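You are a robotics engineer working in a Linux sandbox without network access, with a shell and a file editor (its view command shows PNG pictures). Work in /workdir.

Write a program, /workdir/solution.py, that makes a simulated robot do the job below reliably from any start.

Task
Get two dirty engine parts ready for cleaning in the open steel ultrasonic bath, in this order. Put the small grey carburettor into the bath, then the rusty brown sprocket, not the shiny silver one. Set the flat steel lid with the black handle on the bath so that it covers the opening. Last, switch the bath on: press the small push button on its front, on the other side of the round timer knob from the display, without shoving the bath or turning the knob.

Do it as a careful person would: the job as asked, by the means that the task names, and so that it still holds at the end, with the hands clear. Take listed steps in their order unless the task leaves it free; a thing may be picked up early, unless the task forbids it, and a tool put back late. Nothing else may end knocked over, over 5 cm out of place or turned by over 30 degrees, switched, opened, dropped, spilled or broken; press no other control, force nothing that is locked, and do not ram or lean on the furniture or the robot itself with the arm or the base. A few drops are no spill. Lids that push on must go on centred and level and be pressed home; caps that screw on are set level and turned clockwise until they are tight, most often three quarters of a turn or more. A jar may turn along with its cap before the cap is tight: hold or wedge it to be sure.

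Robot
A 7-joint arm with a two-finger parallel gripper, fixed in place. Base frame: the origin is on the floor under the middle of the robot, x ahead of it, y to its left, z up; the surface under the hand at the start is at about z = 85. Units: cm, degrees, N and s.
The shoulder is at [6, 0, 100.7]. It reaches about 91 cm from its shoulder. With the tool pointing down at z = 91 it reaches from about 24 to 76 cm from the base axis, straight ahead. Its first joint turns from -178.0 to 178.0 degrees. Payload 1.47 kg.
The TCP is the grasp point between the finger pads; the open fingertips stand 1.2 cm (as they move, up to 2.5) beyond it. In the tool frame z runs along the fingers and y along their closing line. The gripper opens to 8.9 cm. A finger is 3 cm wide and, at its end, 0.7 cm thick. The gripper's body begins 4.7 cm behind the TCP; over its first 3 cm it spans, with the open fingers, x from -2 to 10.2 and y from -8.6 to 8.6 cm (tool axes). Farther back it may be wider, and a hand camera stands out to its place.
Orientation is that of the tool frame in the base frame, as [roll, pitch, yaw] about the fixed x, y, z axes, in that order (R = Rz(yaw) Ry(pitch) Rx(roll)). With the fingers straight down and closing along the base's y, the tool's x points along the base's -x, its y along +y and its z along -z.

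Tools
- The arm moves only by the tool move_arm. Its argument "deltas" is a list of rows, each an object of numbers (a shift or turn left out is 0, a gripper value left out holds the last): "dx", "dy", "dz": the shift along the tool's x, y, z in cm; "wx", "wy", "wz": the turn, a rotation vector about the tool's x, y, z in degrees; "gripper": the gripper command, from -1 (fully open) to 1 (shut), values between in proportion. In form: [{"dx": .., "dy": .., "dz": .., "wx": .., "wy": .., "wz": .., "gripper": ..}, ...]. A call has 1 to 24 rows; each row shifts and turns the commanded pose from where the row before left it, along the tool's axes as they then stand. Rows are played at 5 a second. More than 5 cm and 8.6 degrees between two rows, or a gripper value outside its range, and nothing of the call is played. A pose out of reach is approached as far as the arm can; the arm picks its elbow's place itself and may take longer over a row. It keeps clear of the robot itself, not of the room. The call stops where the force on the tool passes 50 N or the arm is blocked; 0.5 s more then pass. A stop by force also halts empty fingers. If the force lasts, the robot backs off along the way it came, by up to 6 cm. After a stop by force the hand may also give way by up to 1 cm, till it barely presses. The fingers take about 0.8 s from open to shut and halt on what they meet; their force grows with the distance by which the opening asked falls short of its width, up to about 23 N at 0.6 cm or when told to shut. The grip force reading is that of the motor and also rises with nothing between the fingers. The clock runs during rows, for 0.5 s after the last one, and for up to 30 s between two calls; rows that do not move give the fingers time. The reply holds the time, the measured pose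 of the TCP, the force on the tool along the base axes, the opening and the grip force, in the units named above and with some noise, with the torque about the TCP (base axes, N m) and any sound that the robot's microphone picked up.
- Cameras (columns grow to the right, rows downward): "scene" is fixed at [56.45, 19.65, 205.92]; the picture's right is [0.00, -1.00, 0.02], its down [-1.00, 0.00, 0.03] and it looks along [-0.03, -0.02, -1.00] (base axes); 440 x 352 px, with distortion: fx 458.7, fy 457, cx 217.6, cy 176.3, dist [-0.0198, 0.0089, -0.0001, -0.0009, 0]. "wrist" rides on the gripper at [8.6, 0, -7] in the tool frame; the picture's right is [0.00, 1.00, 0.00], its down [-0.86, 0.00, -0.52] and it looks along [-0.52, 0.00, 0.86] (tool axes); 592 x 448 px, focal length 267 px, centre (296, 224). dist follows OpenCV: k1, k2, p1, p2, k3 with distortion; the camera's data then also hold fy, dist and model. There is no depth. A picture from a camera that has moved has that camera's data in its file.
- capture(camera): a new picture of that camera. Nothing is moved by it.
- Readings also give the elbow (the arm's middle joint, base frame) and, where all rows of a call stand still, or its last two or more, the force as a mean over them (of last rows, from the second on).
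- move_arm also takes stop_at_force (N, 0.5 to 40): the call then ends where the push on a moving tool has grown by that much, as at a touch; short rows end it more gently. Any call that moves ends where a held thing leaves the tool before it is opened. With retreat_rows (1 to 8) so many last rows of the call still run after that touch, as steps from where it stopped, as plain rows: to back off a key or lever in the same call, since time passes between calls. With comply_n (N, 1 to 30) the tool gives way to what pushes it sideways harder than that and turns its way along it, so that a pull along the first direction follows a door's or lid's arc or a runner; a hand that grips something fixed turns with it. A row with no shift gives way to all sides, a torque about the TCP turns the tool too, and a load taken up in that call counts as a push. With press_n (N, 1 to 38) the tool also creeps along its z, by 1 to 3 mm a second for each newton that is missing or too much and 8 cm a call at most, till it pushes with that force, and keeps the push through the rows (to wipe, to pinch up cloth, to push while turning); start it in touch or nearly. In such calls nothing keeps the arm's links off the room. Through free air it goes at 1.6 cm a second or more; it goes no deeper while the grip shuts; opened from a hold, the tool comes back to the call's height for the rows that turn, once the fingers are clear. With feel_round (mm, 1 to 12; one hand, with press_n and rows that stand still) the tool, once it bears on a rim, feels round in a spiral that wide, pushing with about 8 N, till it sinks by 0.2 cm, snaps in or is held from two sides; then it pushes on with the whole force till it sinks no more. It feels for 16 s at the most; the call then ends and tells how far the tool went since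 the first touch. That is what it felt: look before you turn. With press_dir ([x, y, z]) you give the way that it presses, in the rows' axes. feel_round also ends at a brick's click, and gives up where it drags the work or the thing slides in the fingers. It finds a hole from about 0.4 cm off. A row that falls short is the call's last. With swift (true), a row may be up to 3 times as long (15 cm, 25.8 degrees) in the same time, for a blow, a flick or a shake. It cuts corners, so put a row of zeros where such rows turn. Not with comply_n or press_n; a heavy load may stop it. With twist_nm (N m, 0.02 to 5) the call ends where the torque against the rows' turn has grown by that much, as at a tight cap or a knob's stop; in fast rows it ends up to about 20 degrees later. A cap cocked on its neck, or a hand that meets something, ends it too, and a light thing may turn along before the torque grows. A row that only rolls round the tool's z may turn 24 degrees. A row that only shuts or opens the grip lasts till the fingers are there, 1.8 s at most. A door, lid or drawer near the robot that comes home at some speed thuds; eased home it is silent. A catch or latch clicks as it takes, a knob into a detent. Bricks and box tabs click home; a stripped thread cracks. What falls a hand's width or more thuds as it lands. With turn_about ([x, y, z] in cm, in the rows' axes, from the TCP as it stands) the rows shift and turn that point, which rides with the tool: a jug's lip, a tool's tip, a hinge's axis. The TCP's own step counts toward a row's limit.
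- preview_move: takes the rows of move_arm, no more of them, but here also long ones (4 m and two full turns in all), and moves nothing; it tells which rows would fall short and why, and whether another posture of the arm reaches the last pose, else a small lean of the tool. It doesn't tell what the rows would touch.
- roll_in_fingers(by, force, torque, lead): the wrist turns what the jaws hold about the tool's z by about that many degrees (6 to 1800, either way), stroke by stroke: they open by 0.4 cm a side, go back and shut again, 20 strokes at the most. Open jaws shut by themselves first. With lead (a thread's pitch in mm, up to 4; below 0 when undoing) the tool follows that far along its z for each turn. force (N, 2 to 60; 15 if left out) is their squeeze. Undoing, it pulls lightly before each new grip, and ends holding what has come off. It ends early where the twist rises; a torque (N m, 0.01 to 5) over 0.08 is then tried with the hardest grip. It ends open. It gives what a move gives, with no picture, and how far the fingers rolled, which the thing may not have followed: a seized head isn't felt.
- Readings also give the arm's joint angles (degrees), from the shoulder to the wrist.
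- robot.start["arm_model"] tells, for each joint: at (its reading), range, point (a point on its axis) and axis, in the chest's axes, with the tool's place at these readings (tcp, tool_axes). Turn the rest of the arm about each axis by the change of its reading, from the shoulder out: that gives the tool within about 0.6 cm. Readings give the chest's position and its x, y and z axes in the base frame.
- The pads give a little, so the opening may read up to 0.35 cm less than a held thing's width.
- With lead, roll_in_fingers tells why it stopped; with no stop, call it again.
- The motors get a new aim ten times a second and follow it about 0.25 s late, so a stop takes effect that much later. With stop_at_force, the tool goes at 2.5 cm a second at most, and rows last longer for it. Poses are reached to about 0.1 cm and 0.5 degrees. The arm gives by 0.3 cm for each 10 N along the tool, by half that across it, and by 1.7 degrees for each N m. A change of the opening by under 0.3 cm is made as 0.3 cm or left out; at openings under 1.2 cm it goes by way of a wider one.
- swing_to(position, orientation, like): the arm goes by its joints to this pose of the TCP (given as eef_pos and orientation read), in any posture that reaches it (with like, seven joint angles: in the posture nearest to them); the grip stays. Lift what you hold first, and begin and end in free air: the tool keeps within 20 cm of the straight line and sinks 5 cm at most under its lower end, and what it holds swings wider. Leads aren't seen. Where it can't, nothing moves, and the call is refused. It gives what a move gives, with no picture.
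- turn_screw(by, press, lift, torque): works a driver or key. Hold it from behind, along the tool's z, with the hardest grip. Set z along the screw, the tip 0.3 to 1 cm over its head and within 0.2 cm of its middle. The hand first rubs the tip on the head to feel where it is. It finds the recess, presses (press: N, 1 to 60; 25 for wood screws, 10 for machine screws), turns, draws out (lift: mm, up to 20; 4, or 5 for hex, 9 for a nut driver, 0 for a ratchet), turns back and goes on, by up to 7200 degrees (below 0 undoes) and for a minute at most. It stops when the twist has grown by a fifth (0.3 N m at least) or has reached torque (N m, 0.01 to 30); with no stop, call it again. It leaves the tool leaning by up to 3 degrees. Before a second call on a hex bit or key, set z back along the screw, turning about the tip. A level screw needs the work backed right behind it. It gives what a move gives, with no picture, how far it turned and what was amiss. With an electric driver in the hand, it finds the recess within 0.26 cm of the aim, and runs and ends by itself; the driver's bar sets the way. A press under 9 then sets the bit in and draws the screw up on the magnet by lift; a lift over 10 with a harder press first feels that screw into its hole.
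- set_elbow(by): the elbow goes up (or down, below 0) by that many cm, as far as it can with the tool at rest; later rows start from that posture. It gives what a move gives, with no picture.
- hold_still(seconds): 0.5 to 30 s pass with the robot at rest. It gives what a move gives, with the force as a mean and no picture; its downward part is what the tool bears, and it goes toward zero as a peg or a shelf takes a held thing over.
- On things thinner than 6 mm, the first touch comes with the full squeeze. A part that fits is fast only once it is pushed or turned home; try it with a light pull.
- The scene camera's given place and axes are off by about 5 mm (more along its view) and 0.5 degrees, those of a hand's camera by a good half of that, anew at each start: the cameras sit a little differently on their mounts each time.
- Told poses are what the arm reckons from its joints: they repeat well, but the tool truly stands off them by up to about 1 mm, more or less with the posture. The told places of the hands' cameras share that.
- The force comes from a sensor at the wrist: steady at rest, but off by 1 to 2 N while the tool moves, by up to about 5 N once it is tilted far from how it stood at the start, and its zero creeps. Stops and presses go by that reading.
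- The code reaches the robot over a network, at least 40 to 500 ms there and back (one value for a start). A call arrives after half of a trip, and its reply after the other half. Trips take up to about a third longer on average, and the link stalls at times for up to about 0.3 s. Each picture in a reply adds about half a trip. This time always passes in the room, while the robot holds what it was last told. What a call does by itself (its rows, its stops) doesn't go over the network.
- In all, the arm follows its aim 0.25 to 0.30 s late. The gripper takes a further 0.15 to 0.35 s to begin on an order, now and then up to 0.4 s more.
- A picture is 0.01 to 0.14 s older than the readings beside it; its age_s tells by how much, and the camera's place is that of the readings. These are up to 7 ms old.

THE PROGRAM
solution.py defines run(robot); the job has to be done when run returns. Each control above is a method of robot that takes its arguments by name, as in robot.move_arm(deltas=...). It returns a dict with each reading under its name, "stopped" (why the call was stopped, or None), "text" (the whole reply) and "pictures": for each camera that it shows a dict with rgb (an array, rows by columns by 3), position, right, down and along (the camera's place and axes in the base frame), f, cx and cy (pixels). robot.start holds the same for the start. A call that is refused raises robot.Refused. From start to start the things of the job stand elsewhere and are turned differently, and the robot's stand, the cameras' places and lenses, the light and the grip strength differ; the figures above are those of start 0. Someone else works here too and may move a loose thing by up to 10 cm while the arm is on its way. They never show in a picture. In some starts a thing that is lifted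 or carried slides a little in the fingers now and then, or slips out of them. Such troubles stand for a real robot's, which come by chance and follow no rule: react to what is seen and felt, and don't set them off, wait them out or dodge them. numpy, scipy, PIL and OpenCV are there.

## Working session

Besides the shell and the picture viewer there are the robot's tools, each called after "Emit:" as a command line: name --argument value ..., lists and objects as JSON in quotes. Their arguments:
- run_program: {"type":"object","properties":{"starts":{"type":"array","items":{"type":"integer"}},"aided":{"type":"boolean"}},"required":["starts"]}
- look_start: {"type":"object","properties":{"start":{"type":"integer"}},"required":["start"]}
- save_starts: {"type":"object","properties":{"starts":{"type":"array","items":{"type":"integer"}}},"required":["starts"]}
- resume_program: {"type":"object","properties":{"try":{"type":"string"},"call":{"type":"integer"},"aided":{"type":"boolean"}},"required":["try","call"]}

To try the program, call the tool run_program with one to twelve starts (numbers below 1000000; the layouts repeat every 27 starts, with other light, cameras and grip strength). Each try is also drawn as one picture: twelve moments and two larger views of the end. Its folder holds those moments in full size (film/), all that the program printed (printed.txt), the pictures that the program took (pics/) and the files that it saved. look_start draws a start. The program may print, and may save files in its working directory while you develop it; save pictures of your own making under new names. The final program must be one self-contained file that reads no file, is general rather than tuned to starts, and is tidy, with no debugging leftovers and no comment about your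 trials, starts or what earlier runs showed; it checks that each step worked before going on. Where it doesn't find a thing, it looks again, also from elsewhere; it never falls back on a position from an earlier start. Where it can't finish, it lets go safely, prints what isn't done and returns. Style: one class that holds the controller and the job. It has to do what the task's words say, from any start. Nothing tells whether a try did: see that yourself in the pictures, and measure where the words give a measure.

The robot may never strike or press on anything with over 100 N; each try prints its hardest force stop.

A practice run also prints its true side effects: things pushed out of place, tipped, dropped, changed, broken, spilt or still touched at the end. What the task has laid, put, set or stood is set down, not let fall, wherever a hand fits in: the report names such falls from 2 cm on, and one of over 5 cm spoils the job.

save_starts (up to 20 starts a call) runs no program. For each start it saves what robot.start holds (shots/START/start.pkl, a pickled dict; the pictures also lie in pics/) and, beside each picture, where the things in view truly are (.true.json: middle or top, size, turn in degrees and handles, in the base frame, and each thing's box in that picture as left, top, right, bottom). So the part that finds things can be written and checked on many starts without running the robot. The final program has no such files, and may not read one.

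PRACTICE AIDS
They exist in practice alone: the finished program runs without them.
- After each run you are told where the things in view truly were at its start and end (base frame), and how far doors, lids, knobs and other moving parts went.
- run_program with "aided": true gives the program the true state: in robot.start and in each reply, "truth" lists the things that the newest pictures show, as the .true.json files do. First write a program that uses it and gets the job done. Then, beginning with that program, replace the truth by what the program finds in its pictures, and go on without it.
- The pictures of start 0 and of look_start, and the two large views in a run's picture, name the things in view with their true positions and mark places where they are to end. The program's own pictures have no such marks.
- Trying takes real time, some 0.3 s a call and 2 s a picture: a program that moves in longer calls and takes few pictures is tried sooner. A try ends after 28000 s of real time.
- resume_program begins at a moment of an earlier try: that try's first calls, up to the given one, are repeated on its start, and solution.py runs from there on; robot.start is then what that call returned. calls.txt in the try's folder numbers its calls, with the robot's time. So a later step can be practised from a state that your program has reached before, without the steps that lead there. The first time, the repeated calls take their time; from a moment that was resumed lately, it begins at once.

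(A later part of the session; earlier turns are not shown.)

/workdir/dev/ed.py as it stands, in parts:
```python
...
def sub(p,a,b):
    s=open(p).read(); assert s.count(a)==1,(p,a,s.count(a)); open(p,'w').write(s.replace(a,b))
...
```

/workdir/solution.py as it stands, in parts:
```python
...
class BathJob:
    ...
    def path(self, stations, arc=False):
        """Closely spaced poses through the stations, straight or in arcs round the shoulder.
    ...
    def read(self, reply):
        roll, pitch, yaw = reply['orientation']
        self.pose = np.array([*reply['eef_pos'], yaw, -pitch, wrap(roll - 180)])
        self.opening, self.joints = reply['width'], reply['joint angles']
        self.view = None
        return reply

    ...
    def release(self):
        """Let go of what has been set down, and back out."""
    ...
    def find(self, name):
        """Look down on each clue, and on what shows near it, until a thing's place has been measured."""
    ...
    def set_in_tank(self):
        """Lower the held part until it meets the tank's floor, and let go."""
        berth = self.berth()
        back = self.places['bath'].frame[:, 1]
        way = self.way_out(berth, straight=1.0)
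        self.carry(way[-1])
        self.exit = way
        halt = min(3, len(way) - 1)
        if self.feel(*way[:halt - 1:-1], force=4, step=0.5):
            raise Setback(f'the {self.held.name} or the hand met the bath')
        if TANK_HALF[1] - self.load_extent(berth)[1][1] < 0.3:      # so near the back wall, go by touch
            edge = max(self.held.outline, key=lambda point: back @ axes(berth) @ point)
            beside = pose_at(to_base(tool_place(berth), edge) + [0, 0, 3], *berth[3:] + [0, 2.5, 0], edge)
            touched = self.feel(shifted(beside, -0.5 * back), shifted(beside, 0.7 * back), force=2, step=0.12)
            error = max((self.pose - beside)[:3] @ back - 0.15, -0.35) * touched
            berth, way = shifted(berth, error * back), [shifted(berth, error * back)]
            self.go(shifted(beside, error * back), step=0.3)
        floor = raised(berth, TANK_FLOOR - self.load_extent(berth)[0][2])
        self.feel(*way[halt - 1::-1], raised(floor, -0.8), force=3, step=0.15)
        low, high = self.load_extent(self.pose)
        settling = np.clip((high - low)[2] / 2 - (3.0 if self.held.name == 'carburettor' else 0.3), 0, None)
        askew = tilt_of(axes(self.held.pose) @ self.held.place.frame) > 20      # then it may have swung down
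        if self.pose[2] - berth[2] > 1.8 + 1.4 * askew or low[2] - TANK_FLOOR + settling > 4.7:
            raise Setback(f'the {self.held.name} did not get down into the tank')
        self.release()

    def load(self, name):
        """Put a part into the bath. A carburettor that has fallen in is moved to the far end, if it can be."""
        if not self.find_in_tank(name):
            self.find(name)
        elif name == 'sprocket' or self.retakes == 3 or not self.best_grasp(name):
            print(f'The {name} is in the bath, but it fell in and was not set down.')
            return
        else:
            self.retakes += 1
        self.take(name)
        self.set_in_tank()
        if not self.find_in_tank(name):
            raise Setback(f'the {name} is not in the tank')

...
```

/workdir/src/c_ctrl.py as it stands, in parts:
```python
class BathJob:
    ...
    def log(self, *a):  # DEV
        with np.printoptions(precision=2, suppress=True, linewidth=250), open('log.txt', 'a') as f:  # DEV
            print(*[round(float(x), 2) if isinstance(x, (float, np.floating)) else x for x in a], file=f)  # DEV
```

```bash
cd /workdir && cat src/c_ctrl.py
```

```text
class BathJob:
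    """The arm's controller, its eyes and the job."""

    def __init__(self, robot):
        self.robot = robot
        self.shoulder = np.add(robot.start['chest position'], robot.start['arm_model']['point'][0])
        self.places = {}            # where each thing was last seen or put
        self.hints = {}             # for a thing whose place is not known, a point to look at first
        self.handled = set()        # the things that have been lifted, and may since lie anywhere and any way up
        self.mount = np.zeros(3)    # how far the hand camera stands off its told place
        self.lookout = None         # the pose over the bath, and the view from it before the present step
        self.held = None            # the thing in the fingers
        self.exit = []              # the stations from the hand's work back into free air
        self.misses = []            # the poses of grasps that have failed
        self.retakes = 0            # how often the carburettor has been reached for in the tank
        self.read(robot.start)

    # ------------------------------------------------------- reach and room

    def bearing(self, point):
        """The direction of a point, seen from the shoulder."""
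        offset = np.asarray(point)[..., :2] - self.shoulder[:2]
        return np.degrees(np.arctan2(offset[..., 1], offset[..., 0]))

    def wrist(self, poses):
        """The wrist's position and the last joint's angle, with the elbow up."""
        frames = axes(poses)
        hub = poses[..., :3] - WRIST_BACK * frames[..., 2]
        inward = np.einsum('...i,...ij->...j', self.shoulder - hub, frames[..., :2])
        inward /= np.linalg.norm(inward, axis=-1, keepdims=True)
        wrist = hub + WRIST_ASIDE * np.einsum('...ij,...j->...i', frames[..., :2], inward)
        return wrist, np.degrees(np.arctan2(inward[..., 1], -inward[..., 0]))

    def slack(self, poses):
        """The reach to spare at each pose; below zero it is not reached."""
        wrist, roll = self.wrist(poses)
        stretch = np.linalg.norm(wrist - self.shoulder, axis=-1)
        return np.min([ARM_SPAN - stretch, stretch - 23, apart(wrist, self.shoulder) - 9,
                       (160 - np.abs(roll)) / 5], axis=0)

    def gaps(self, poses, opening=None, skip=None):
        """For each pose, the gaps between the known things and the points of the hand and its load."""
        poses = np.atleast_2d(poses)
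        outline = hand_outline(round(self.opening if opening is None else opening, 1))
        if self.held:
            outline = np.vstack([outline, self.held.outline])
        points = outline @ axes(poses).transpose(0, 2, 1) + poses[:, None, :3]
        points = np.concatenate([points, self.wrist(poses)[0][:, None]], axis=1)
        gaps = np.full(points.shape[:2], 99, np.float32)
        for name in self.places.keys() - {skip}:
            own = np.moveaxis(to_own(self.places[name], points), 2, 0).astype(np.float32, order='C')
            for low, high in np.float32(BOXES[name])[..., None, None]:
                beyond = np.maximum(low - own, own - high)
                outside = np.sqrt(np.sum(np.maximum(beyond, 0) ** 2, axis=0))
                gaps = np.minimum(gaps, outside + np.minimum(beyond.max(0), 0))
        gaps[:, -1] -= WRIST_GIRTH
        return gaps

    def clearance(self, poses, opening=None, skip=None):
        """The least of those gaps at each pose."""
        poses = np.atleast_2d(poses)
        batches = np.array_split(poses, 1 + len(poses) // 100)
        return np.concatenate([self.gaps(batch, opening, skip).min(1) for batch in batches if len(batch)] + [[]])

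    def level_under(self, point, skip=None):
        """The height of the surface that a thing at this point rests on."""
        if 'bath' in self.places:
            own = np.abs(to_own(self.places['bath'], point[:3])[:2])
            if np.all(own < TANK_HALF):
                return BENCH + TANK_FLOOR
            if np.all(own < RIM_HALF):
                return BENCH + RIM
        lid = self.places.get('lid')
        if lid and skip != 'lid' and np.all(np.abs(to_own(lid, point[:3])[:2]) < LID_HALF):
            return lid.origin[2] + LID_TOP
        return BENCH

    def in_tank(self, point):
        return self.level_under(point) == BENCH + TANK_FLOOR and point[2] < BENCH + RIM - 1

    # ---------------------------------------------------------------- paths

    def path(self, stations, arc=False):
        """Closely spaced poses through the stations, straight or in arcs round the shoulder.

        The heading turns the way round that keeps the last joint off its limit.
        """
        stations = np.array(stations, float)
        bearings = self.bearing(stations)
        stations[:, 3] = bearings + wrap(stations[:, 3] - bearings)
        poses = [stations[:1]]
        for a, b in zip(stations, stations[1:]):
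            count = 2 + int(max(np.linalg.norm(b[:3] - a[:3]) / 1.5, np.abs(b[3:] - a[3:]).max() / 4))
            leg = np.linspace(a, b, count)
            if arc:
                turn = np.radians(np.linspace(self.bearing(a), self.bearing(b), count))
                radius = np.linspace(apart(a, self.shoulder), apart(b, self.shoulder), count)
                leg[:, :2] = self.shoulder[:2] + radius[:, None] * np.c_[np.cos(turn), np.sin(turn)]
            poses.append(leg[1:])
        return np.vstack(poses)

    def route(self, start, goal, margin=2.0):
        """A free way between two poses: direct, or else by way of two higher ones."""
        needs = [(min(margin, self.clearance(end)[0] - 0.15), min(0.4, self.slack(end) - 0.05))
                 for end in (start, goal)]

        def free(a, b, gap, spare):
            poses = self.path([a, b], arc=True)
            return self.slack(poses).min() >= spare and self.clearance(poses).min() >= gap

        def outlets(pose, gap, spare):
            sidesteps = [(0, 0), (-8, 0), *itertools.product([4, 9, 16, 26], [0, -45, 45, -85, 85])]
            for (distance, side), height in itertools.product(sidesteps, [0, 110, 113, 116, 122]):
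                via = shifted(pose, -distance * along(self.bearing(pose) + side))
                via[2] = max(pose[2], height)
                if height > pose[2] or height == 0:
                    yield via, functools.lru_cache(functools.partial(free, pose, via, gap, spare))

        loosest = np.min(needs, axis=0)
        if free(start, goal, *loosest):
            return self.path([start, goal], arc=True)
        pairs = list(itertools.product(outlets(start, *needs[0]), outlets(goal, *needs[1])))
        ways = np.array([[start, first[0], last[0], goal] for first, last in pairs])
        lengths = np.linalg.norm(np.diff(ways[..., :3], axis=1), axis=2).sum(1)
        for index in np.argsort(lengths, kind='stable'):
            (first, first_free), (last, last_free) = pairs[index]
            if first_free() and last_free() and free(first, last, *loosest):
                return self.path(ways[index], arc=True)
        if margin > 1:
            return self.route(start, goal, 0.9)
        raise Shortfall('there is no free way for the arm')

    def way_out(self, pose, opening=None, skip=None, straight=3.0):
        """Stations from a pose up into free air: a straight leg, then always the roomiest step."""
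        sunk = self.in_tank(pose)
        way = [pose, raised(pose, straight) if sunk else shifted(pose, -straight * axes(pose)[:, 2])]
        while sunk and self.slack(way[1]) < 0.1 and way[1][4] < pose[4] + straight:
            way[1][4] += 0.5
        steps = lattice([-0.5, 0, 0.5], [-0.5, 0, 0.5], [1.5], [0], [-3, 0, 3], [-2.5, 0, 2.5])
        effort = np.abs(steps) @ [0.05, 0.05, 0, 0, 0.02, 0.02]
        top = BENCH + RIM + 5 if sunk else pose[2] + 5
        while way[-1][2] < top or self.clearance(way[-1], opening)[0] < 2.0:
            if len(way) > 20:
                raise Setback('no way up into free air')
            options = way[-1] + steps
            room = np.column_stack([self.gaps(options, opening, skip), self.slack(options), np.full(len(steps), 1.5)])
            way.append(options[np.argmin(0.1 * np.log(np.exp(-np.maximum(room, -5) / 0.1).sum(1)) + effort)])
        return np.array(way)

    # ----------------------------------------------------------- controller

    def read(self, reply):
        roll, pitch, yaw = reply['orientation']
        self.pose = np.array([*reply['eef_pos'], yaw, -pitch, wrap(roll - 180)])
        self.opening, self.joints = reply['width'], reply['joint angles']
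        self.view = None
        self.reply = reply  # DEV
        return reply

    def play(self, poses, **options):
        """Play the rows that lead through some poses; tell why the call stopped, if it did."""
        frames = axes(poses)
        shifts = np.einsum('nij,ni->nj', frames[:-1], np.diff(poses[:, :3], axis=0))
        turns = Rotation.from_matrix(frames[:-1].transpose(0, 2, 1) @ frames[1:]).as_rotvec(degrees=True)
        rows = [dict(zip(('dx', 'dy', 'dz', 'wx', 'wy', 'wz'), row)) for row in np.hstack([shifts, turns]).tolist()]
        stopped = self.read(self.robot.move_arm(deltas=rows, **options))['stopped']
        self.log('play', poses[-1], '->', self.pose, self.reply['wrist_force'], self.opening, np.round(self.reply['joint angles']), (stopped or '')[:60], self.reply.get('heard') or '', self.reply['time_s'])  # DEV
        if self.held and self.opening < self.held.least:
            name, self.held = self.held.name, None
            self.hints[name] = self.pose[:3]
            raise Setback(f'the {name} slipped out of the fingers')
        return stopped

    def follow(self, poses, step=4.0, turn=8.0, **options):
        """Play a path, by at most `step` cm and `turn` degrees a row; tell why it stopped, if it did."""
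        moves = np.diff(poses, axis=0)
        effort = np.r_[0, np.cumsum(1e-6 + np.maximum(
            np.linalg.norm(moves[:, :3], axis=1) / step, np.abs(moves[:, 3:]).sum(1) / turn))]
        easing = [0.25, 0.5, 0.75] if step > 1 else []
        pace = np.r_[easing, np.ones(int(max(0, np.ceil(effort[-1] - 2 * sum(easing))))), easing[::-1]]
        marks = np.r_[0, np.cumsum(pace)] / pace.sum() * effort[-1]
        aims = np.column_stack([np.interp(marks, effort, column) for column in poses.T])
        for chunk in np.array_split(aims[1:], -(-len(pace) // 24)):
            start = self.pose + np.r_[0, 0, 0, 360 * np.round((chunk[0, 3] - self.pose[3]) / 360), 0, 0]
            stopped = self.play(np.vstack([start, chunk]), **options)
            if stopped:
                return stopped
            if not alike(self.pose, chunk[-1], 1.0):
                raise Shortfall('the arm fell short of its aim')
        return None

    def move(self, poses, **pace):
        """Follow a path on which nothing should be in the way."""
        stopped = self.follow(poses, **pace)
        if stopped:
            raise Setback('the arm was stopped: ' + stopped)

    def go(self, *stations, step=1.5):
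        """Go straight through the stations."""
        self.move(self.path([self.pose, *stations]), step=step, turn=5.0)

    def travel(self, goal):
        """Go to a pose through free air. The empty arm untwists itself where it is aloft or gets stuck."""
        if alike(self.pose, goal, 0.3):
            return
        try:
            self.move(self.route(self.pose, goal), **(dict(step=3.0, turn=6.0) if self.held else {}))
        except Shortfall:
            if self.held:
                raise
            aloft = shifted(self.pose, -3 * along(self.bearing(self.pose)) + [0, 0, max(0, ALOFT + 2 - self.pose[2])])
            self.travel_by_swing(aloft, goal)
        if not self.held and self.pose[2] > ALOFT and abs(self.joints[2]) > 20:
            self.swing(goal)

    def carry(self, goal):
        """Take the held thing to a pose over the bath: low and level as far as there is room, and then up."""
        low = self.path([self.pose, np.r_[goal[:2], self.pose[2], goal[3], self.pose[4:]]])
        count = np.argmax((self.slack(low) < 1.0) | (self.clearance(low) < 3.0))
        if count > 2:
            with contextlib.suppress(Shortfall):
                self.move(low[:count], step=3.0, turn=6.0)
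        self.travel(goal)

    def travel_by_swing(self, aloft, goal):
        """Rise as far as the arm can toward a high pose, swing into the upright posture there, and go on."""
        with contextlib.suppress(Shortfall):
            self.move(self.route(self.pose, aloft))
        if self.pose[2] > ALOFT - 4:
            self.swing(aloft)
        self.move(self.route(self.pose, goal))

    def feel(self, *stations, force=3.0, step=0.2):
        """Creep through the stations; tell whether a touch ended it."""
        return bool(self.follow(self.path([self.pose, *stations]), step=step, turn=1.5, stop_at_force=force))

    def leave(self):
        """Back out into free air, from the nearest point of the way out."""
        if len(self.exit):
            way = self.path(self.exit)
            nearest = np.argmin(np.linalg.norm(way[:, :3] - self.pose[:3], axis=1))
            if nearest + 1 < len(way):
                self.go(*way[nearest + 1:])
            self.exit = []

    def swing(self, pose):
        """Go to a pose by the joints, into the posture with the elbow upright; tell whether the arm could."""
        wrist, roll = self.wrist(pose)
        like = [float(self.bearing(wrist)), 0, 0, 80, 0, 80, float(-roll)]
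        orientation = [float(wrap(180 + pose[5])), float(-pose[4]), float(wrap(pose[3]))]
        try:
            self.read(self.robot.swing_to(position=pose[:3].tolist(), orientation=orientation, like=like))
        except self.robot.Refused:
            self.log('swing refused', pose)  # DEV
            return False
        self.log('swing', pose, self.pose, self.reply['joint angles'], self.reply['stopped'])  # DEV
        return True

    def set_opening(self, opening):
        opening = np.clip(opening, 0, FULL_OPENING)
        if abs(opening - self.opening) > 0.15:
            self.read(self.robot.move_arm(deltas=[{'gripper': float(1 - 2 * opening / FULL_OPENING)}]))
            self.log('opening', opening, self.opening, self.reply['gripper_force'], self.reply['wrist_force'], self.pose)  # DEV

    def grip(self, name, width):
        """Shut the fingers on a thing and check its width."""
        asked = max(0.0, width - 1.4)
        self.set_opening(asked)
        if not max(asked + 0.35, width - 0.9) < self.opening < width + 0.7:
            raise Setback(f'the fingers did not get the {name}')
        place, tool = self.places.pop(name), tool_place(self.pose)
        self.handled.add(name)
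        self.held = Held(name, self.pose, self.opening, asked + 0.35,
                         Place(to_own(tool, place.origin), tool.frame.T @ place.frame),
                         to_own(tool, to_base(place, OUTLINES[name])))

    def release(self):
        """Let go of what has been set down, and back out."""
        held, tool = self.held, tool_place(self.pose)
        self.held = None
        self.set_opening(held.width + (2.0 if held.name == 'lid' else 1.0))
        self.places[held.name] = Place(to_base(tool, held.place.origin), tool.frame @ held.place.frame)
        self.exit = self.way_out(self.pose, skip=held.name)
        self.leave()

    def log(self, *a):  # DEV
        with np.printoptions(precision=2, suppress=True, linewidth=250), open('log.txt', 'a') as f:  # DEV
            print(*[round(float(x), 2) if isinstance(x, (float, np.floating)) else x for x in a], file=f)  # DEV
```

```bash
cd /workdir && cat src/d_eyes.py; cat build.sh; cat dev/ed.py; ls runs | tail -15; ls runs/043_start194; cat runs/043_start194/printed.txt
```

```text
    # ----------------------------------------------------------------- eyes

    def look(self):
        """What the hand camera sees from here."""
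        if self.view is None:
            picture = self.robot.capture(camera='wrist')['pictures']['wrist']
            self.keep(picture)  # DEV
            self.view = undistorted(picture)
        return without(remounted(self.view, self.mount), tool_place(self.pose), hand_parts(self.opening))

    def keep(self, picture):  # DEV
        import pickle, sys  # DEV
        self.n = getattr(self, 'n', 0) + 1  # DEV
        tag = sys._getframe(2).f_code.co_name + '_' + sys._getframe(3).f_code.co_name  # DEV
        pickle.dump((dict(picture), self.pose, self.opening, dict(mount=self.mount, places={k: tuple(v) for k, v in self.places.items()})), open(f'p{self.n:02d}_{tag}.pkl', 'wb'))  # DEV
        self.log('pic', self.n, tag)  # DEV
    # DEV
    def overview(self, picture):
        """A picture of the scene camera, without the hand."""
        return without(undistorted(picture), tool_place(self.pose), [lattice([-6, 11], [-9, 9], [-16, 2])])

    def look_pose(self, point, distance, side=0.0):
        """A free pose from which the hand camera looks down on a point, turned to one side if asked."""
        farther, pitch, turn = lattice([0, 5, 10], [20, 30, 10, 40, 0, 50], [0, 30, -30]).T
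        poses = pose_at(point, self.bearing(point) + side + turn, pitch - 20 * (side != 0), 0, EYE)
        poses[:, :3] -= axes(poses) @ [-0.4, 0, 0.92] * (distance + farther)[:, None]
        free = (self.slack(poses) > 0.5) & (self.clearance(poses, FULL_OPENING) > 2.5)
        return poses[np.argmax(free)] if free.any() else None

    def look_from(self, pose):
        self.travel(pose)
        self.set_opening(FULL_OPENING)
        return self.look()

    def unhidden(self, view, level):
        """A view without what the bath hides of a level."""
        if 'bath' in self.places and level < BENCH + RIM:
            return without(view, self.places['bath'], CORNERS['bath'])
        return view

    def spot(self, name, view):
        """Sightings of a thing in a view, as (score, place): within reach, out of the tank, the likeliest first."""
        def search(seen, level):
            if name in BLOBS:
                return spot_blobs(name, seen, level, name in self.handled)
            return spot_outlines(seen, [PLATE_EDGES, HANDLE_EDGES], level)

        if name == 'bath':
            found = spot_outlines(view, [RIM_EDGES], BENCH)
        else:
            found = search(self.unhidden(view, BENCH), BENCH)
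            if 'bath' in self.places and name in self.handled:
                found += [(score, place) for score, place in search(view, BENCH + RIM)
                          if np.all(np.abs(to_own(self.places['bath'], place.origin)[:2]) < np.add(RIM_HALF, 0.5))
                          and (name == 'lid' or self.level_under(place.origin) != BENCH + TANK_FLOOR)]
        found.sort(key=score_of, reverse=True)
        self.log('spot', name, [(round(float(s), 2), p.origin.round(1).tolist()) for s, p in found[:4]])  # DEV
        return [(score, place) for score, place in found
                if 20 < apart(place.origin, self.shoulder) < 88 and abs(self.bearing(place.origin)) < 105]

    def outlooks(self):
        """Views of the bench: the scene camera's, and the hand camera's from ever more sides."""
        ahead = self.bearing(self.places['bath'].origin) if 'bath' in self.places else 0.0
        bearings = dict.fromkeys(np.clip(ahead + np.array([-15, 15, -50, 50]), -75, 75))
        for count, (bearing, pitch) in enumerate(itertools.product(bearings, [32, 8])):
            if count % 4 == 0:
                yield self.overview(self.robot.capture(camera='scene')['pictures']['scene'])
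            with contextlib.suppress(Shortfall):
                yield self.look_from(pose_at(self.shoulder + 44 * along(bearing) + [0, 0, 20], bearing, pitch))

    def clues(self, name):
        """Points where a thing may be: where it was last, where it shows clearly, and then where it shows faintly."""
        if name in self.places:
            yield self.places.pop(name).origin
        if name in self.hints:
            yield self.hints.pop(name)
        faint = []
        for view in self.outlooks():
            seen = self.spot(name, view)[:3]
            yield from (place.origin for score, place in seen if score >= CLEAR)
            faint += [sighting for sighting in seen if sighting[0] < CLEAR]
        yield from (place.origin for _, place in sorted(faint, key=score_of, reverse=True)[:5])

    def find(self, name):
        """Look down on each clue, and on what shows near it, until a thing's place has been measured."""
        measures = {'bath': self.measure_bath, 'lid': self.measure_lid}
        measure = measures.get(name, functools.partial(self.measure_part, name))
        visited = []
        for clue in self.clues(name):
            points = [clue]
            for point in points:
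                pose = self.pose_over(name, point)
                if pose is None or any(apart(point, other) < 3.5 for other in visited):
                    continue
                visited.append(point)
                with contextlib.suppress(Shortfall):
                    seen = self.spot(name, self.look_from(pose))[:3]
                    here = [guess for _, guess in seen if apart(guess.origin, point) < 4]
                    place = measure(here[0]) if here else None
                    if place:
                        self.log('FOUND', name, place.origin, yaw_of(place), tilt_of(place.frame))  # DEV
                        self.places[name] = place
                        return
                    points += [guess.origin for score, guess in seen if score >= CLEAR and len(points) < 4]
        raise Setback(f'the {name} is not to be seen')

    def pose_over(self, name, point):
        """A pose for a close look at a thing that may be at a point."""
        if name == 'bath':
            return self.look_pose([*(point - 2 * along(self.bearing(point)))[:2], BENCH + RIM], 24)
        if self.level_under(point) > BENCH + 2:
            return self.look_pose([*point[:2], BENCH + RIM + 2], 22)
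        return self.look_pose([*point[:2], BENCH + 2], 27)

    def measure_bath(self, guess):
        """Fit the bath, with its front toward the robot, and with it the hand camera's mounting."""
        if to_own(guess, self.shoulder)[1] > 0:
            guess = upright(guess.origin, yaw_of(guess) + 180)
        view = self.look()
        bath, error = fit_bath(view, guess, to_base(tool_place(self.pose), finger_edges(self.opening)))
        share = edge_share(remounted(view, error), bath, RIM_EDGES)
        self.log('bath', share, error)  # DEV
        if share < 0.7:
            return None
        self.mount = self.mount + error
        self.lookout = self.pose, self.look()
        return bath

    def measure_lid(self, guess):
        view = self.unhidden(self.look(), guess.origin[2])
        lid = fit_lid(view, guess, [0, 1, 5])
        shares = [edge_share(view, lid, edges, 0.25) for edges in (PLATE_EDGES, HANDLE_EDGES)]
        self.log('lid', np.array(shares))  # DEV
        return lid if min(shares) > 0.3 and sum(shares) > 0.9 else None

    def level_of(self, place, name):
        """The level that a thing outside the tank rests on."""
        if place.origin[2] > BENCH + RIM - 1:
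            return BENCH + RIM
        level = self.level_under(place.origin, skip=name)
        return level if level < BENCH + 2 else BENCH

    def trace(self, name, place, view):
        level = self.level_of(place, name)
        return traces(name, self.unhidden(view, level), place.origin, level, name in self.handled)

    def measure_part(self, name, guess):
        """Fit a small part to its outline; for the carburettor also from other sides, while there is doubt."""
        level = self.level_of(guess, name)
        place = rested(name, guess, level)
        cuts = [self.trace(name, place, self.look())]
        score, place = FITS[name](place.origin, cuts, level)
        for side in (70, -70) if name == 'carburettor' else ():
            pose = self.look_pose(place.origin, 26, side)
            if score > 0.4 and (score < SURE or tilt_of(place.frame) > 1) and pose is not None:
                self.log('part', name, score, place.origin, tilt_of(place.frame))  # DEV
                with contextlib.suppress(Shortfall):
                    cuts.append(self.trace(name, place, self.look_from(pose)))
                    score, place = fit_carburettor(to_base(place, BULK), cuts, level)
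        self.log('part', name, score, place.origin, tilt_of(place.frame))  # DEV
        return place if score > (0.55 if name == 'carburettor' else 0.42) else None

    def check_bath(self):
        """Go over the bath, note any small shift of it, and give the view."""
        view = self.look_from(self.lookout[0])
        bath = fit_bath(view, self.places['bath'])[0]
        if edge_share(view, bath, RIM_EDGES) > 0.8:
            self.places['bath'] = bath
        return view

    def find_in_tank(self, name):
        """Tell whether a part has come into the tank during this step, and note its place."""
        view = news_in_tank(self.check_bath(), self.lookout[1], self.places['bath'])
        floor = BENCH + TANK_FLOOR
        found = [(score, place) for score, place in spot_blobs(name, view, floor) if self.in_tank(place.origin)]
        self.log('tank', name, [(round(float(s), 2), p.origin.round(1).tolist()) for s, p in found])  # DEV
        if not found:
            return False
        guess = max(found, key=score_of)[1].origin
        bath, place = self.places['bath'], FITS[name](guess, [traces(name, view, guess, floor)], floor)[1]
        self.log('IN TANK', name, place.origin, to_own(bath, place.origin), tilt_of(place.frame))  # DEV
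        outline = to_own(bath, to_base(place, OUTLINES[name]))[:, :2]
        excess = np.maximum(outline.max(0) - TANK_HALF, 0) + np.minimum(outline.min(0) + TANK_HALF, 0)
        self.places[name] = Place(place.origin - bath.frame[:, :2] @ excess, place.frame)
        return True

    def confirm(self, name):
        """Check with a fresh look that a thing still is where it was measured."""
        place = self.places[name]
        if self.in_tank(place.origin):
            return
        if name == 'lid':
            view = self.unhidden(self.look(), place.origin[2] + 1)
            there = max(edge_share(view, place, edges, 0.6) for edges in (PLATE_EDGES, HANDLE_EDGES)) > 0.55
        else:
            score, seen = match(name, place, [self.trace(name, place, self.look())])
            self.log('confirm', name, score, seen.origin - place.origin)  # DEV
            there = score > 0.3 and apart(seen.origin, place.origin) < 0.9
        if not there:
            raise Setback(f'the {name} is no longer where it was')

cd /workdir; cat src/a_head.py src/b_vision.py src/c_ctrl.py src/d_eyes.py src/e_job.py > solution.py
if [ "$1" = final ]; then sed -i '/# DEV$/d' solution.py; fi
H,V,C,D,J=['/workdir/src/'+n for n in ('a_head.py','b_vision.py','c_ctrl.py','d_eyes.py','e_job.py')]
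def sub(p,a,b):
    s=open(p).read(); assert s.count(a)==1,(p,a,s.count(a)); open(p,'w').write(s.replace(a,b))
def between(p,a,b,new):
    s=open(p).read(); i=s.index(a); j=s.index(b,i); open(p,'w').write(s[:i]+new+s[j:])
042_start188
042_start189
042_start190
043_start191
043_start192
043_start193
043_start194
043_start195
043_start196
043_start197
043_start198
043_start199
043_start200
043_start201
043_start202
calls.txt
film
film.png
pics
printed.txt
solution.py
Setback: the arm fell short of its aim.
The sprocket is in the bath, but it fell in and was not set down.
```

```bash
cd /workdir && cut -c1-260 runs/043_start194/calls.txt | sed -n 30,80p
```

```text
30 99.2 s move_arm
31 104.7 s move_arm
32 104.8 s capture
33 108.2 s move_arm
34 108.2 s capture
35 111.2 s move_arm
36 113.0 s move_arm
37 114.2 s move_arm
38 116.5 s move_arm
39 127.1 s move_arm
40 131.6 s move_arm
41 137.0 s move_arm
42 141.1 s move_arm
43 141.9 s move_arm
44 145.5 s move_arm
45 147.9 s move_arm
46 149.6 s move_arm
47 153.1 s move_arm
48 155.0 s move_arm
49 156.4 s move_arm
50 156.4 s capture
51 163.1 s move_arm
52 163.1 s capture
53 169.8 s move_arm
54 174.2 s move_arm
55 174.2 s capture
56 177.5 s move_arm
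57 177.6 s capture
58 179.1 s move_arm
59 181.3 s move_arm
60 186.2 s move_arm
61 189.4 s move_arm
62 191.5 s move_arm
63 192.7 s move_arm
64 194.9 s move_arm
65 200.0 s move_arm
66 201.6 s move_arm
67 201.7 s capture
68 215.1 s move_arm
69 218.3 s move_arm
70 218.3 s capture
71 220.2 s move_arm
72 220.3 s capture
73 222.2 s move_arm
74 226.0 s move_arm
75 231.6 s move_arm
76 233.8 s move_arm
77 233.9 s capture
78 239.3 s move_arm
79 240.9 s move_arm
```

```bash
cd /workdir && cut -c1-260 runs/043_start200/calls.txt | sed -n 45,70p; cat runs/043_start200/printed.txt; cat dev/resume.sh; cat dev/slips.py
```

```text
45 217.1 s capture
46 219.8 s move_arm
47 220.0 s capture
48 226.1 s move_arm
49 226.3 s capture
50 228.4 s move_arm
51 230.5 s move_arm
52 230.7 s capture
53 234.4 s move_arm
54 234.6 s capture
55 238.0 s move_arm
56 239.9 s move_arm
57 241.5 s move_arm
58 243.8 s move_arm
59 254.4 s move_arm
60 258.9 s move_arm
61 264.1 s move_arm
62 266.8 s move_arm
63 268.9 s move_arm
64 270.7 s move_arm
65 270.9 s capture
66 277.8 s move_arm
67 278.0 s capture
68 282.8 s move_arm
69 287.0 s move_arm
70 287.2 s capture
Setback: the carburettor is no longer where it was.
Setback: the sprocket slipped out of the fingers.
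The sprocket is in the bath, but it fell in and was not set down.
# dev/resume.sh STATE_PKL LOOKOUT_PKL 'python body using job'   -> solution.py with a resume harness
cd /workdir; sh build.sh
cat >> solution.py <<EOF


def run(robot):
    import pickle
    first = pickle.load(open('/workdir/shots/0/start.pkl', 'rb'))
    for key in ('chest position', 'arm_model'):
        robot.start.setdefault(key, first[key])
    job = BathJob(robot)
    state = pickle.load(open('/workdir/runs/$1', 'rb'))[3]
    job.mount, job.places = state['mount'], {k: Place(*v) for k, v in state['places'].items()}
    pic, pose, opening, _ = pickle.load(open('/workdir/runs/$2', 'rb'))
    job.lookout = pose, without(remounted(undistorted(pic), job.mount), tool_place(pose), hand_parts(opening))
    $3
EOF
import re,glob,sys,numpy as np
def vec(s): return np.array(s.split(),float)
for f in sorted(glob.glob('/workdir/runs/0[2-9]*/log.txt')):
    if int(f.split('/')[3][:3])<int(sys.argv[1]): continue
    L=open(f).read().split('\n'); g=None
    for i,l in enumerate(L):
        if l.startswith('opening') : 
            m=re.findall(r'\[([^\]]*)\]',l); g=vec(m[-1]); gi=i
        m=re.match(r'SETBACK the (\w+) slipped',l)
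        if m:
            n=m[1]; j=i-1
            while not L[j].startswith('play'): j-=1
            p=vec(re.findall(r'\[([^\]]*)\]',L[j])[1]); k=sum(x.startswith('play') for x in L[gi:j+1])
            nxt=next((x for x in L[i:] if re.match(f'(FOUND|IN TANK) {n}',x)),None)
            q=vec(re.findall(r'\[([^\]]*)\]',nxt)[0]) if nxt else None
            print(f.split('/')[3],n[:4],'call',k,'up %.0f'%(p[2]-g[2]),'far %.0f'%np.linalg.norm((p-g)[:2]),'lost' if q is None else '%s rolled %.0f tilt %s'%(nxt[:2],np.linalg.norm((q-p[:3])[:2]),nxt.split()[-1]))
```

```bash
cd /workdir && mkdir -p src_old/run043 && cp src/*.py solution.py src_old/run043/ && python - <<'EOF'
import sys; sys.path.insert(0,'dev')
from ed import *
sub(C,"""        self.mount = np.zeros(3) ""","""        self.lowered = set()        # the parts that were last let go on the tank's floor
        self.mount = np.zeros(3) """)
sub(C,"""        self.handled.add(name)
""","""        self.handled.add(name)
        self.lowered.discard(name)
""")
sub(J,"""did not get down into the tank')
        self.release()""","""did not get down into the tank')
        self.lowered.add(self.held.name)
        self.release()""")
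sub(J,"""            self.find(name)
        elif name == 'sprocket' or""","""            self.find(name)
        elif name in self.lowered:
            return
        elif name == 'sprocket' or""")
EOF
sh build.sh && python -c "import ast;ast.parse(open('solution.py').read())" && echo ok
```

```text
ok
```

Emit:
run_program --starts '[194,200]'

```text
start 194: the program ran to its end; ended at 223 s after 79 calls; force stops 0; side effects: none; picture: runs/044_start194/film.png
truly, at the start (base frame, cm): carburettor middle [38.8, -23.4, 89.3], turned -129.0 degrees; ultrasonic bath middle [69.2, -42.5, 94.0], turned -135.0 degrees; worn drive sprocket middle [52.5, -34.9, 85.3], turned -159.0 degrees; bath lid middle [68.0, -6.7, 86.6], turned -106.0 degrees
truly, at the end (base frame, cm): ultrasonic bath middle [69.2, -42.5, 94.0], turned -136.0 degrees; bath lid middle [69.2, -42.6, 104.6], turned -134.0 degrees; ultrasonic bath timer knob middle [60.1, -38.0, 88.2], turned to 0.0 degrees (shut 0.0, open 270.0); microfibre cloth middle [31.0, -50.8, 85.3], its own corners [[31.2, -34.4, 85.3], [15.1, -49.8, 85.3], [30.6, -66.3, 85.5], [46.8, -50.9, 85.4]], 100% lying open
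truly, parts that move: ultrasonic bath timer knob turns from 0 (shut) to 270 (open) degrees: 0 at the start, 0 to 0 on the way, 0 at the end; ultrasonic bath power button slides from 0 (shut) to 2 (open) mm: -0 at the start, -0 to -0 on the way, -0 at the end
Setback: the arm fell short of its aim.

start 200: the program ran to its end; ended at 359 s after 125 calls; force stops 0; side effects: worn drive sprocket was let fall 2 cm into its place; picture: runs/044_start200/film.png
truly, at the start (base frame, cm): carburettor middle [62.8, 4.6, 89.3], turned 108.0 degrees; ultrasonic bath middle [82.2, 11.0, 94.0], turned -90.0 degrees; worn drive sprocket middle [47.7, 19.6, 85.3], turned 93.0 degrees; bath lid middle [60.9, 48.5, 86.6], turned 102.0 degrees
truly, at the end (base frame, cm): ultrasonic bath middle [82.2, 11.0, 94.0], turned -90.0 degrees; bath lid middle [82.3, 10.9, 104.6], turned 89.0 degrees; ultrasonic bath timer knob middle [72.6, 7.6, 88.2], turned to 0.0 degrees (shut 0.0, open 270.0); microfibre cloth middle [62.8, -19.0, 85.3], its own corners [[51.4, -7.2, 85.3], [50.9, -29.6, 85.3], [73.5, -30.3, 85.5], [74.0, -7.9, 85.4]], 100% lying open
truly, parts that move: ultrasonic bath timer knob turns from 0 (shut) to 270 (open) degrees: 0 at the start, 0 to 0 on the way, 0 at the end; ultrasonic bath power button slides from 0 (shut) to 2 (open) mm: -0 at the start, -0 to -0 on the way, -0 at the end
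Setback: the sprocket slipped out of the fingers.
Setback: the sprocket is no longer where it was.
Setback: the sprocket slipped out of the fingers.
```

```bash
cd /workdir && grep -n -B12 -A8 "SETBACK" runs/044_start194/log.txt | cut -c1-240; echo ======; grep -n -B6 -A2 "SETBACK" runs/044_start200/log.txt | cut -c1-240; grep -n "berth\|wall\|down" runs/044_start200/log.txt | cut -c1-300
```

```text
68-berth [ 70.   -46.05  94.93 -45.47  21.     7.  ] [1.86 3.04 9.93] (array([-1.5 ,  0.15,  6.5 ]), array([4.54, 5.85, 8.8 ])) [0.14 0.15 0.37 1.04 1.86 2.57 2.92 2.8  2.45 2.93 3.83] [0.45 0.22 0.52 1.46 1.69 1.88 1.76 1.86 1.66 2.31 1.68
69-play [ 55.9  -36.17 110.    28.42  12.76   2.08] -> [ 55.95 -36.19 109.91  28.4   12.9    2.4 ] [-0.2, -0.1, -1.2] 5.92 [-46.  30.   9.  56.   8.  91. -67.]   115.2
70-play [ 67.   -43.55 109.43 -45.47  27.     4.5 ] -> [ 66.92 -43.53 109.53 -45.3   27.4    4.3 ] [0.1, 0.3, -1.3] 5.92 [-34.  39.  -3.  52.   2.  62.   8.]   119.8
71-play [ 69.5  -45.05  98.93 -45.47  24.     4.5 ] -> [ 69.43 -45.07  98.9  -45.8   23.9    4.6 ] [-0.1, 0.2, -1.2] 5.92 [-34.  50.  -2.  49.   3.  57.   8.]   125.0
72-play [ 70.46 -46.51  97.81 -45.47  23.5    7.  ] -> [ 69.99 -46.11  97.78 -45.2   23.1    6.8 ] [-0.5, 0.9, -1.1] 5.92 [-36.  56.  -1.  40.   4.  60.   6.] stopped in row 18: the force on the tool changed by as much   129.3
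73-wall True -0.07
74-play [ 69.92 -45.97  97.81 -45.47  23.5    7.  ] -> [ 69.91 -45.94  97.83 -45.8   23.7    7.2 ] [0.2, 0.0, -1.2] 5.92 [-36.  53.  -1.  45.   5.  58.   6.]   130.1
75-play [ 69.95 -45.99  95.66 -45.55  21.68   7.05] -> [ 69.92 -46.05  95.75 -45.4   21.9    7.2 ] [0.0, 0.2, -0.6] 5.92 [-37.  56.  -0.  42.   5.  60.   6.]   133.7
76-play [ 69.96 -46.    93.63 -45.47  21.     7.  ] -> [ 69.74 -45.94  94.45 -45.5   19.3    6.9 ] [12.0, -9.3, -0.5] 5.92 [-37.  60.  -0.  35.   5.  64.   6.] stopped in row 9: the force on the tool changed by as much a  136.0
77-down [-0.22  0.06  0.02 -0.03 -1.7  -0.1 ]
78-opening 6.92 6.85 0.0 [15.2, -10.4, 0.8] [ 69.24 -45.37  94.28 -45.4   16.8    7.  ]
79-play [ 67.24 -44.37 109.28 -45.4   28.3    4.5 ] -> [ 67.3  -44.26 109.5  -45.    32.3    4.  ] [0.0, 0.4, -0.5] 6.96 [-33.  35.  -4.  60.   2.  52.   8.]   141.2
80:SETBACK the arm fell short of its aim
81-play [ 61.96 -37.72 116.6  -34.1   29.9   -0.1 ] -> [ 61.98 -37.71 116.64 -34.7   30.2    0.2 ] [0.1, -0.1, -0.2] 6.96 [-32.  18.  -2.  72.   1.  59.   0.]   143.2
82-opening 8.9 8.88 0.1 [-0.1, 0.1, -0.3] [ 61.97 -37.75 116.6  -34.4   30.1    0.2 ]
83-pic 11 look_from_check_bath
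84-tank sprocket [(0.45, [69.5, -46.0, 91.0])]
85-IN TANK sprocket [ 69.64 -45.86  91.  ] [1.99 2.67 6.  ] 0.0
86-spot bath [(0.8, [69.5, -42.5, 85.0]), (0.29, [79.5, -53.0, 85.0])]
87-bath 1.0 [ 0.03 -0.02 -0.01]
88-FOUND bath [ 69.19 -42.6   85.  ] -135.49 0.0
======
68-play [48.41 20.01 85.56 25.25  0.    0.  ] -> [48.37 20.05 86.58 25.2  -0.3   0.  ] [-0.5, 0.0, 0.1] 7.8 [ 30.   8.  -4. 126.   1.  47.  -0.] stopped in row 10: the force on the tool changed by as much   142.3
69-play [48.37 20.05 87.03 25.2  -0.3   0.  ] -> [48.37 20.05 87.01 25.2  -0.2   0.  ] [-0.3, -0.2, 0.0] 7.8 [ 30.   7.  -4. 125.   1.  48.  -0.]   144.2
70-opening 4.7 6.04 27.6 [-0.6, -0.6, 2.1] [48.38 20.05 87.15 25.3   0.1   0.5 ]
71-play [48.38 20.03 93.65 25.3   0.1   0.5 ] -> [48.35 20.03 93.53 25.2   0.1   0.3 ] [-0.2, 0.3, -1.4] 6.04 [ 29.   2.  -4. 120.   0.  58.  -0.]   148.1
72-berth [85.04  9.85 95.5  -0.24 22.5  14.  ] [ 1.21  3.   10.5 ] (array([-2.19,  0.2 ,  6.9 ]), array([3.72, 5.85, 9.57])) [0.04 0.14 0.45 1.03 1.58 2.08 2.04 2.44 3.63 4.62] [0.22 0.19 0.31 1.5  1.55 1.57 2.26 1.75 1.67 2.28]
73-play [58.32 17.21 93.53 17.78  0.1   0.3 ] -> [53.69 18.55 93.54 21.   -0.    0.4 ] [-0.7, 0.2, -0.3] 4.67 [ 27.  10.  -6. 110.   2.  60.  -1.] stopped in row 4: the held thing left the tool; the commande  156.4
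74:SETBACK the sprocket slipped out of the fingers
75-play [ 73.47   9.9  116.59   8.2   30.     0.3 ] -> [ 73.56   9.89 116.53   8.5   29.9   -0.1 ] [-0.3, -0.1, 0.2] 4.67 [ 16.  21. -11.  70.   5.  60.  -3.]   159.4
76-opening 8.9 8.88 0.1 [-0.3, -0.5, 0.1] [ 73.55   9.93 116.56   8.3   30.1    0.3 ]
--
86-FOUND sprocket [49.   19.29 85.  ] 6.0 0.0
87-grasp sprocket Grasp(merit=-0.0, pose=array([49.78, 19.63, 87.56, 24.15,  0.  ,  0.  ]), width=6.1, opening=7.8) 9.0
88-opening 7.8 7.8 0.0 [-0.3, 0.0, 0.0] [ 45.34  17.34 104.55  23.9   20.    -0.1 ]
89-play [49.78 19.63 93.06 24.15  0.    0.  ] -> [49.72 19.65 92.98 24.2  -0.3   0.  ] [0.0, 0.0, -0.4] 7.8 [ 28.   4.  -4. 118.   0.  58.  -0.]   171.9
90-pic 15 confirm_take
91-confirm sprocket 0.01 [-1.71 -2.    0.  ]
92:SETBACK the sprocket is no longer where it was
93-play [ 73.47   9.9  116.59   8.2   30.     0.3 ] -> [ 73.45   9.86 116.58   8.2   30.     0.2 ] [-0.4, -0.3, -0.1] 7.8 [ 16.  20. -10.  70.   5.  60.  -2.]   175.6
94-opening 8.9 8.88 0.1 [-0.1, -0.3, 0.3] [ 73.43   9.87 116.65   8.2   30.1    0.2 ]
--
114-play [46.79 12.75 87.06 17.6  -0.1   0.  ] -> [46.82 12.69 87.03 17.6  -0.    0.  ] [-0.4, 0.1, -0.3] 7.8 [ 24.  -0.  -6. 134.   0.  46.  -0.]   197.2
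115-opening 4.7 5.88 27.4 [-0.1, -0.1, 2.0] [46.87 12.69 87.08 17.1  -0.    0.  ]
116-play [46.87 12.69 92.08 17.1   0.    0.  ] -> [46.78 12.72 92.12 17.1  -0.    0.  ] [-0.5, 0.1, -1.3] 5.88 [ 23.  -5.  -6. 130.  -1.  55.   1.]   200.6
117-berth [85.07  9.22 95.15 -0.28 22.5   7.  ] [ 1.84  3.06 10.15] (array([-1.5 ,  0.21,  6.7 ]), array([4.54, 5.85, 9.12])) [0.05 0.14 0.37 0.97 1.59 2.04 2.04 2.47 3.73 4.51] [0.18 0.15 0.27 1.41 1.46 2.67 2.19 1.67 1.59 2.22]
118-play [58.71 11.72 92.12 11.31  0.    0.  ] -> [58.71 11.75 92.04 11.6  -0.   -0.4 ] [-0.3, -0.1, -1.1] 5.88 [ 20.  16.  -8. 105.   2.  59.  -0.]   210.1
119-play [ 82.57   9.72 108.15  -0.28  32.     4.5 ] -> [60.99 11.43 95.26  9.6   4.6   0.6 ] [-0.2, 0.3, -0.2] 4.67 [ 19.  15.  -8. 102.   3.  59.   0.] stopped in row 3: the held thing left the tool; the commande  211.6
120:SETBACK the sprocket slipped out of the fingers
121-play [ 73.47   9.9  116.59   8.2   30.     0.3 ] -> [ 73.44   9.87 116.57   8.3   30.     0.  ] [-0.3, -0.3, -0.4] 4.67 [15. 20. -9. 70.  4. 60. -2.]   214.3
122-opening 8.9 8.88 0.1 [-0.3, -0.2, 0.0] [ 73.4    9.89 116.64   8.3   30.1    0.  ]
35:berth [80.45 16.86 99.06 -0.24 18.   14.  ] [-5.75 -1.61 14.06] (array([-9.83, -4.82,  6.5 ]), array([-3.94,  2.75, 15.48])) [0.48 0.92 1.41 1.91 1.91 2.12 1.87 1.8  2.36] [1.18 0.88 1.23 2.02 2.7  2.16 2.04 1.89 1.69]
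41:down [-0.    0.09  0.31  0.14 -0.1   0.1 ]
72:berth [85.04  9.85 95.5  -0.24 22.5  14.  ] [ 1.21  3.   10.5 ] (array([-2.19,  0.2 ,  6.9 ]), array([3.72, 5.85, 9.57])) [0.04 0.14 0.45 1.03 1.58 2.08 2.04 2.44 3.63 4.62] [0.22 0.19 0.31 1.5  1.55 1.57 2.26 1.75 1.67 2.28]
117:berth [85.07  9.22 95.15 -0.28 22.5   7.  ] [ 1.84  3.06 10.15] (array([-1.5 ,  0.21,  6.7 ]), array([4.54, 5.85, 9.12])) [0.05 0.14 0.37 0.97 1.59 2.04 2.04 2.47 3.73 4.51] [0.18 0.15 0.27 1.41 1.46 2.67 2.19 1.67 1.59 2.22]
142:berth [84.99  9.32 95.58 -0.28 22.5   7.  ] [ 1.73  2.95 10.58] (array([-1.51,  0.21,  7.1 ]), array([4.54, 5.85, 9.54])) [0.11 0.14 0.44 1.09 1.59 2.05 2.07 2.69 3.95 4.66] [0.16 0.13 0.23 1.46 1.5  2.7  2.21 1.69 1.6  2.23]
146:wall True 0.12
149:down [-0.48 -0.05  1.35  0.38 -1.3   0.1 ]
```

```bash
cd /workdir && cat > dev/downs.py <<'EOF'
import re,glob,sys,numpy as np
def vec(s): return np.array(s.replace(',',' ').split(),float)
for f in sorted(glob.glob('/workdir/runs/0[2-9]*/log.txt')):
    if int(f.split('/')[3][:3])<int(sys.argv[1]): continue
    L=open(f).read().split('\n'); 
    for i,l in enumerate(L):
        if l.startswith('down') and L[i+1].startswith('opening') and float(L[i+1].split()[1])>6:
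            a=re.findall(r'\[([^\]]*)\]',L[i-1]); o=re.findall(r'\[([^\]]*)\]',L[i+1]); d=vec(re.findall(r'\[([^\]]*)\]',l)[0])
            b=next(x for x in L[i::-1] if x.startswith('berth')); bb=re.findall(r'\[([^\]]*)\]',b)
            n=int(f.split('/')[3].split('start')[1])
            print(f.split('/')[3][:3],n,n%27,'pitch/lean',vec(bb[0])[4:],'F',vec(a[2]),'then',vec(o[0]),'dz %.2f dpitch %.1f'%(d[2],d[4]),'-> %.1f'%(vec(o[1])[4]-vec(bb[0])[4]),'J4',vec(a[3])[3])
EOF
python dev/downs.py 38
```

```text
038 143 8 pitch/lean [12.  0.] F [-0.1 -0.4  0.6] then [-0.5 -0.2  1.1] dz 0.33 dpitch 0.3 -> 0.2 J4 62.0
038 144 9 pitch/lean [12.  0.] F [ 0.1 -0.1  0.4] then [ 0.3 -0.1  0.7] dz 0.32 dpitch -0.5 -> -0.4 J4 46.0
038 145 10 pitch/lean [12.  0.] F [-0.3 -0.5  1.4] then [-0.5 -0.5  1.9] dz 0.34 dpitch -0.1 -> 0.0 J4 62.0
038 146 11 pitch/lean [24.  0.] F [17.8  3.2  0.7] then [17.8  1.9 -0.5] dz 1.35 dpitch -1.7 -> -3.3 J4 30.0
038 147 12 pitch/lean [12.  0.] F [-0.6  0.3  2.4] then [-0.3 -0.2  1.4] dz 0.40 dpitch 0.1 -> 0.2 J4 38.0
038 148 13 pitch/lean [12.  0.] F [ 0.8 -0.2  0.9] then [ 0.4 -0.5  1.4] dz 0.46 dpitch 0.0 -> 0.0 J4 48.0
038 149 14 pitch/lean [13.5  0. ] F [3.9 2.9 0.1] then [ 0.2 -0.2  1.2] dz 0.36 dpitch -0.3 -> -0.5 J4 40.0
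038 150 15 pitch/lean [24. 14.] F [-0.5  0.1 -0.5] then [-0.6 -0.1  0.3] dz 1.66 dpitch 0.6 -> 0.7 J4 40.0
038 151 16 pitch/lean [22.5  7. ] F [ 0.4 -0.3  0.4] then [ 0.2 -0.1  0.7] dz 2.01 dpitch 1.2 -> 1.1 J4 40.0
038 152 17 pitch/lean [12.  0.] F [0.5 0.2 1.7] then [0.8 0.1 1.7] dz 0.37 dpitch -0.2 -> -0.1 J4 47.0
038 153 18 pitch/lean [13.5  0. ] F [ 3.6  2.5 -0.1] then [0.1 0.1 1.5] dz 0.29 dpitch -0.5 -> 0.0 J4 42.0
038 154 19 pitch/lean [12.  0.] F [0.8 0.3 1.6] then [0.2 0.3 1.9] dz 0.26 dpitch 0.3 -> 0.3 J4 49.0
039 155 20 pitch/lean [15.  0.] F [ 0.3 -0.1  1.1] then [-0.1  0.2  1.8] dz -0.06 dpitch 0.0 -> 0.0 J4 39.0
039 156 21 pitch/lean [12.  0.] F [-0.7 -0.3  1.9] then [-0.5 -0.1  2.2] dz 0.28 dpitch 0.4 -> 0.5 J4 43.0
039 157 22 pitch/lean [16.5  0. ] F [-0.9 -0.1  0.6] then [-0.7 -0.1  1.5] dz 0.02 dpitch 0.2 -> 0.2 J4 39.0
039 158 23 pitch/lean [12.  0.] F [0.2 0.3 0.6] then [0.1 0.  1.4] dz 0.39 dpitch -0.3 -> -0.3 J4 35.0
039 159 24 pitch/lean [19.5  0. ] F [-0.3  0.4  0.6] then [-0.3  0.4  1.1] dz 0.02 dpitch 0.2 -> 0.2 J4 39.0
039 160 25 pitch/lean [18.  0.] F [-0.8 -0.6  2. ] then [-0.5 -0.3  2.6] dz -0.04 dpitch 0.3 -> 0.3 J4 52.0
039 162 0 pitch/lean [12.  0.] F [0.2 0.2 0.4] then [0.1 0.3 1.1] dz 0.36 dpitch -0.1 -> -0.1 J4 64.0
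039 163 1 pitch/lean [12.  0.] F [ 0.4 -0.1  0.6] then [0.2 0.2 1.2] dz 0.31 dpitch 0.0 -> 0.0 J4 49.0
039 164 2 pitch/lean [12.  0.] F [-0.8  0.7  2.3] then [-0.5  0.5  1.7] dz 0.37 dpitch 0.3 -> 0.3 J4 38.0
039 165 3 pitch/lean [12.  7.] F [ 0.3 -0.1  0.7] then [-0.1  0.4  0.8] dz 0.46 dpitch 0.4 -> -0.1 J4 37.0
039 166 4 pitch/lean [12.  0.] F [-0.4 -0.4  1.5] then [-0.1 -0.4  1.5] dz 0.40 dpitch 0.0 -> 0.0 J4 59.0
040 168 6 pitch/lean [19.5  7. ] F [-0.2 -0.5  1.7] then [ 0.  -0.4  2.2] dz -0.02 dpitch -0.2 -> -0.2 J4 38.0
040 169 7 pitch/lean [12.  0.] F [1.6 0.6 1. ] then [0.6 0.4 1.1] dz 0.29 dpitch 0.4 -> 0.4 J4 54.0
040 170 8 pitch/lean [12.  0.] F [ 0.5 -0.1  0.7] then [0.1 0.1 1.1] dz 0.44 dpitch 0.1 -> 0.1 J4 63.0
040 171 9 pitch/lean [12.  0.] F [0.  0.  0.6] then [-0.2 -0.1  0.8] dz 0.40 dpitch -0.2 -> -0.3 J4 48.0
040 172 10 pitch/lean [12.  0.] F [0.  0.2 0.8] then [0.2 0.  0.9] dz 0.38 dpitch 0.2 -> 0.2 J4 62.0
040 173 11 pitch/lean [22.5 14. ] F [17.4  2.2  0.6] then [16.7  0.9 -0.3] dz 0.51 dpitch -2.4 -> -4.3 J4 26.0
040 174 12 pitch/lean [12.  0.] F [-0.2  1.2  1.7] then [1.1 1.4 1.5] dz 0.21 dpitch 0.0 -> -0.1 J4 36.0
040 175 13 pitch/lean [12.  0.] F [ 0.  -0.1  0.9] then [-0.1  0.   1. ] dz 0.44 dpitch 0.1 -> 0.1 J4 51.0
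040 176 14 pitch/lean [13.5  0. ] F [ 3.3  3.3 -0.3] then [0.6 0.8 1.5] dz 0.32 dpitch -0.5 -> -0.9 J4 40.0
040 177 15 pitch/lean [24.  7.] F [ 0.6  0.1 -0.3] then [0.6 0.  0.5] dz 2.16 dpitch 0.3 -> 0.3 J4 39.0
040 178 16 pitch/lean [22.5  0. ] F [17.9  0.9 -0.1] then [17.9  1.3 -0.4] dz 0.80 dpitch -1.8 -> -3.5 J4 30.0
044 194 5 pitch/lean [21.  7.] F [12.  -9.3 -0.5] then [ 15.2 -10.4   0.8] dz 0.02 dpitch -1.7 -> -4.2 J4 35.0
044 200 11 pitch/lean [22.5  7. ] F [17.5  2.4 -0.1] then [17.3  1.3 -0.1] dz 1.35 dpitch -1.3 -> -3.2 J4 30.0
```

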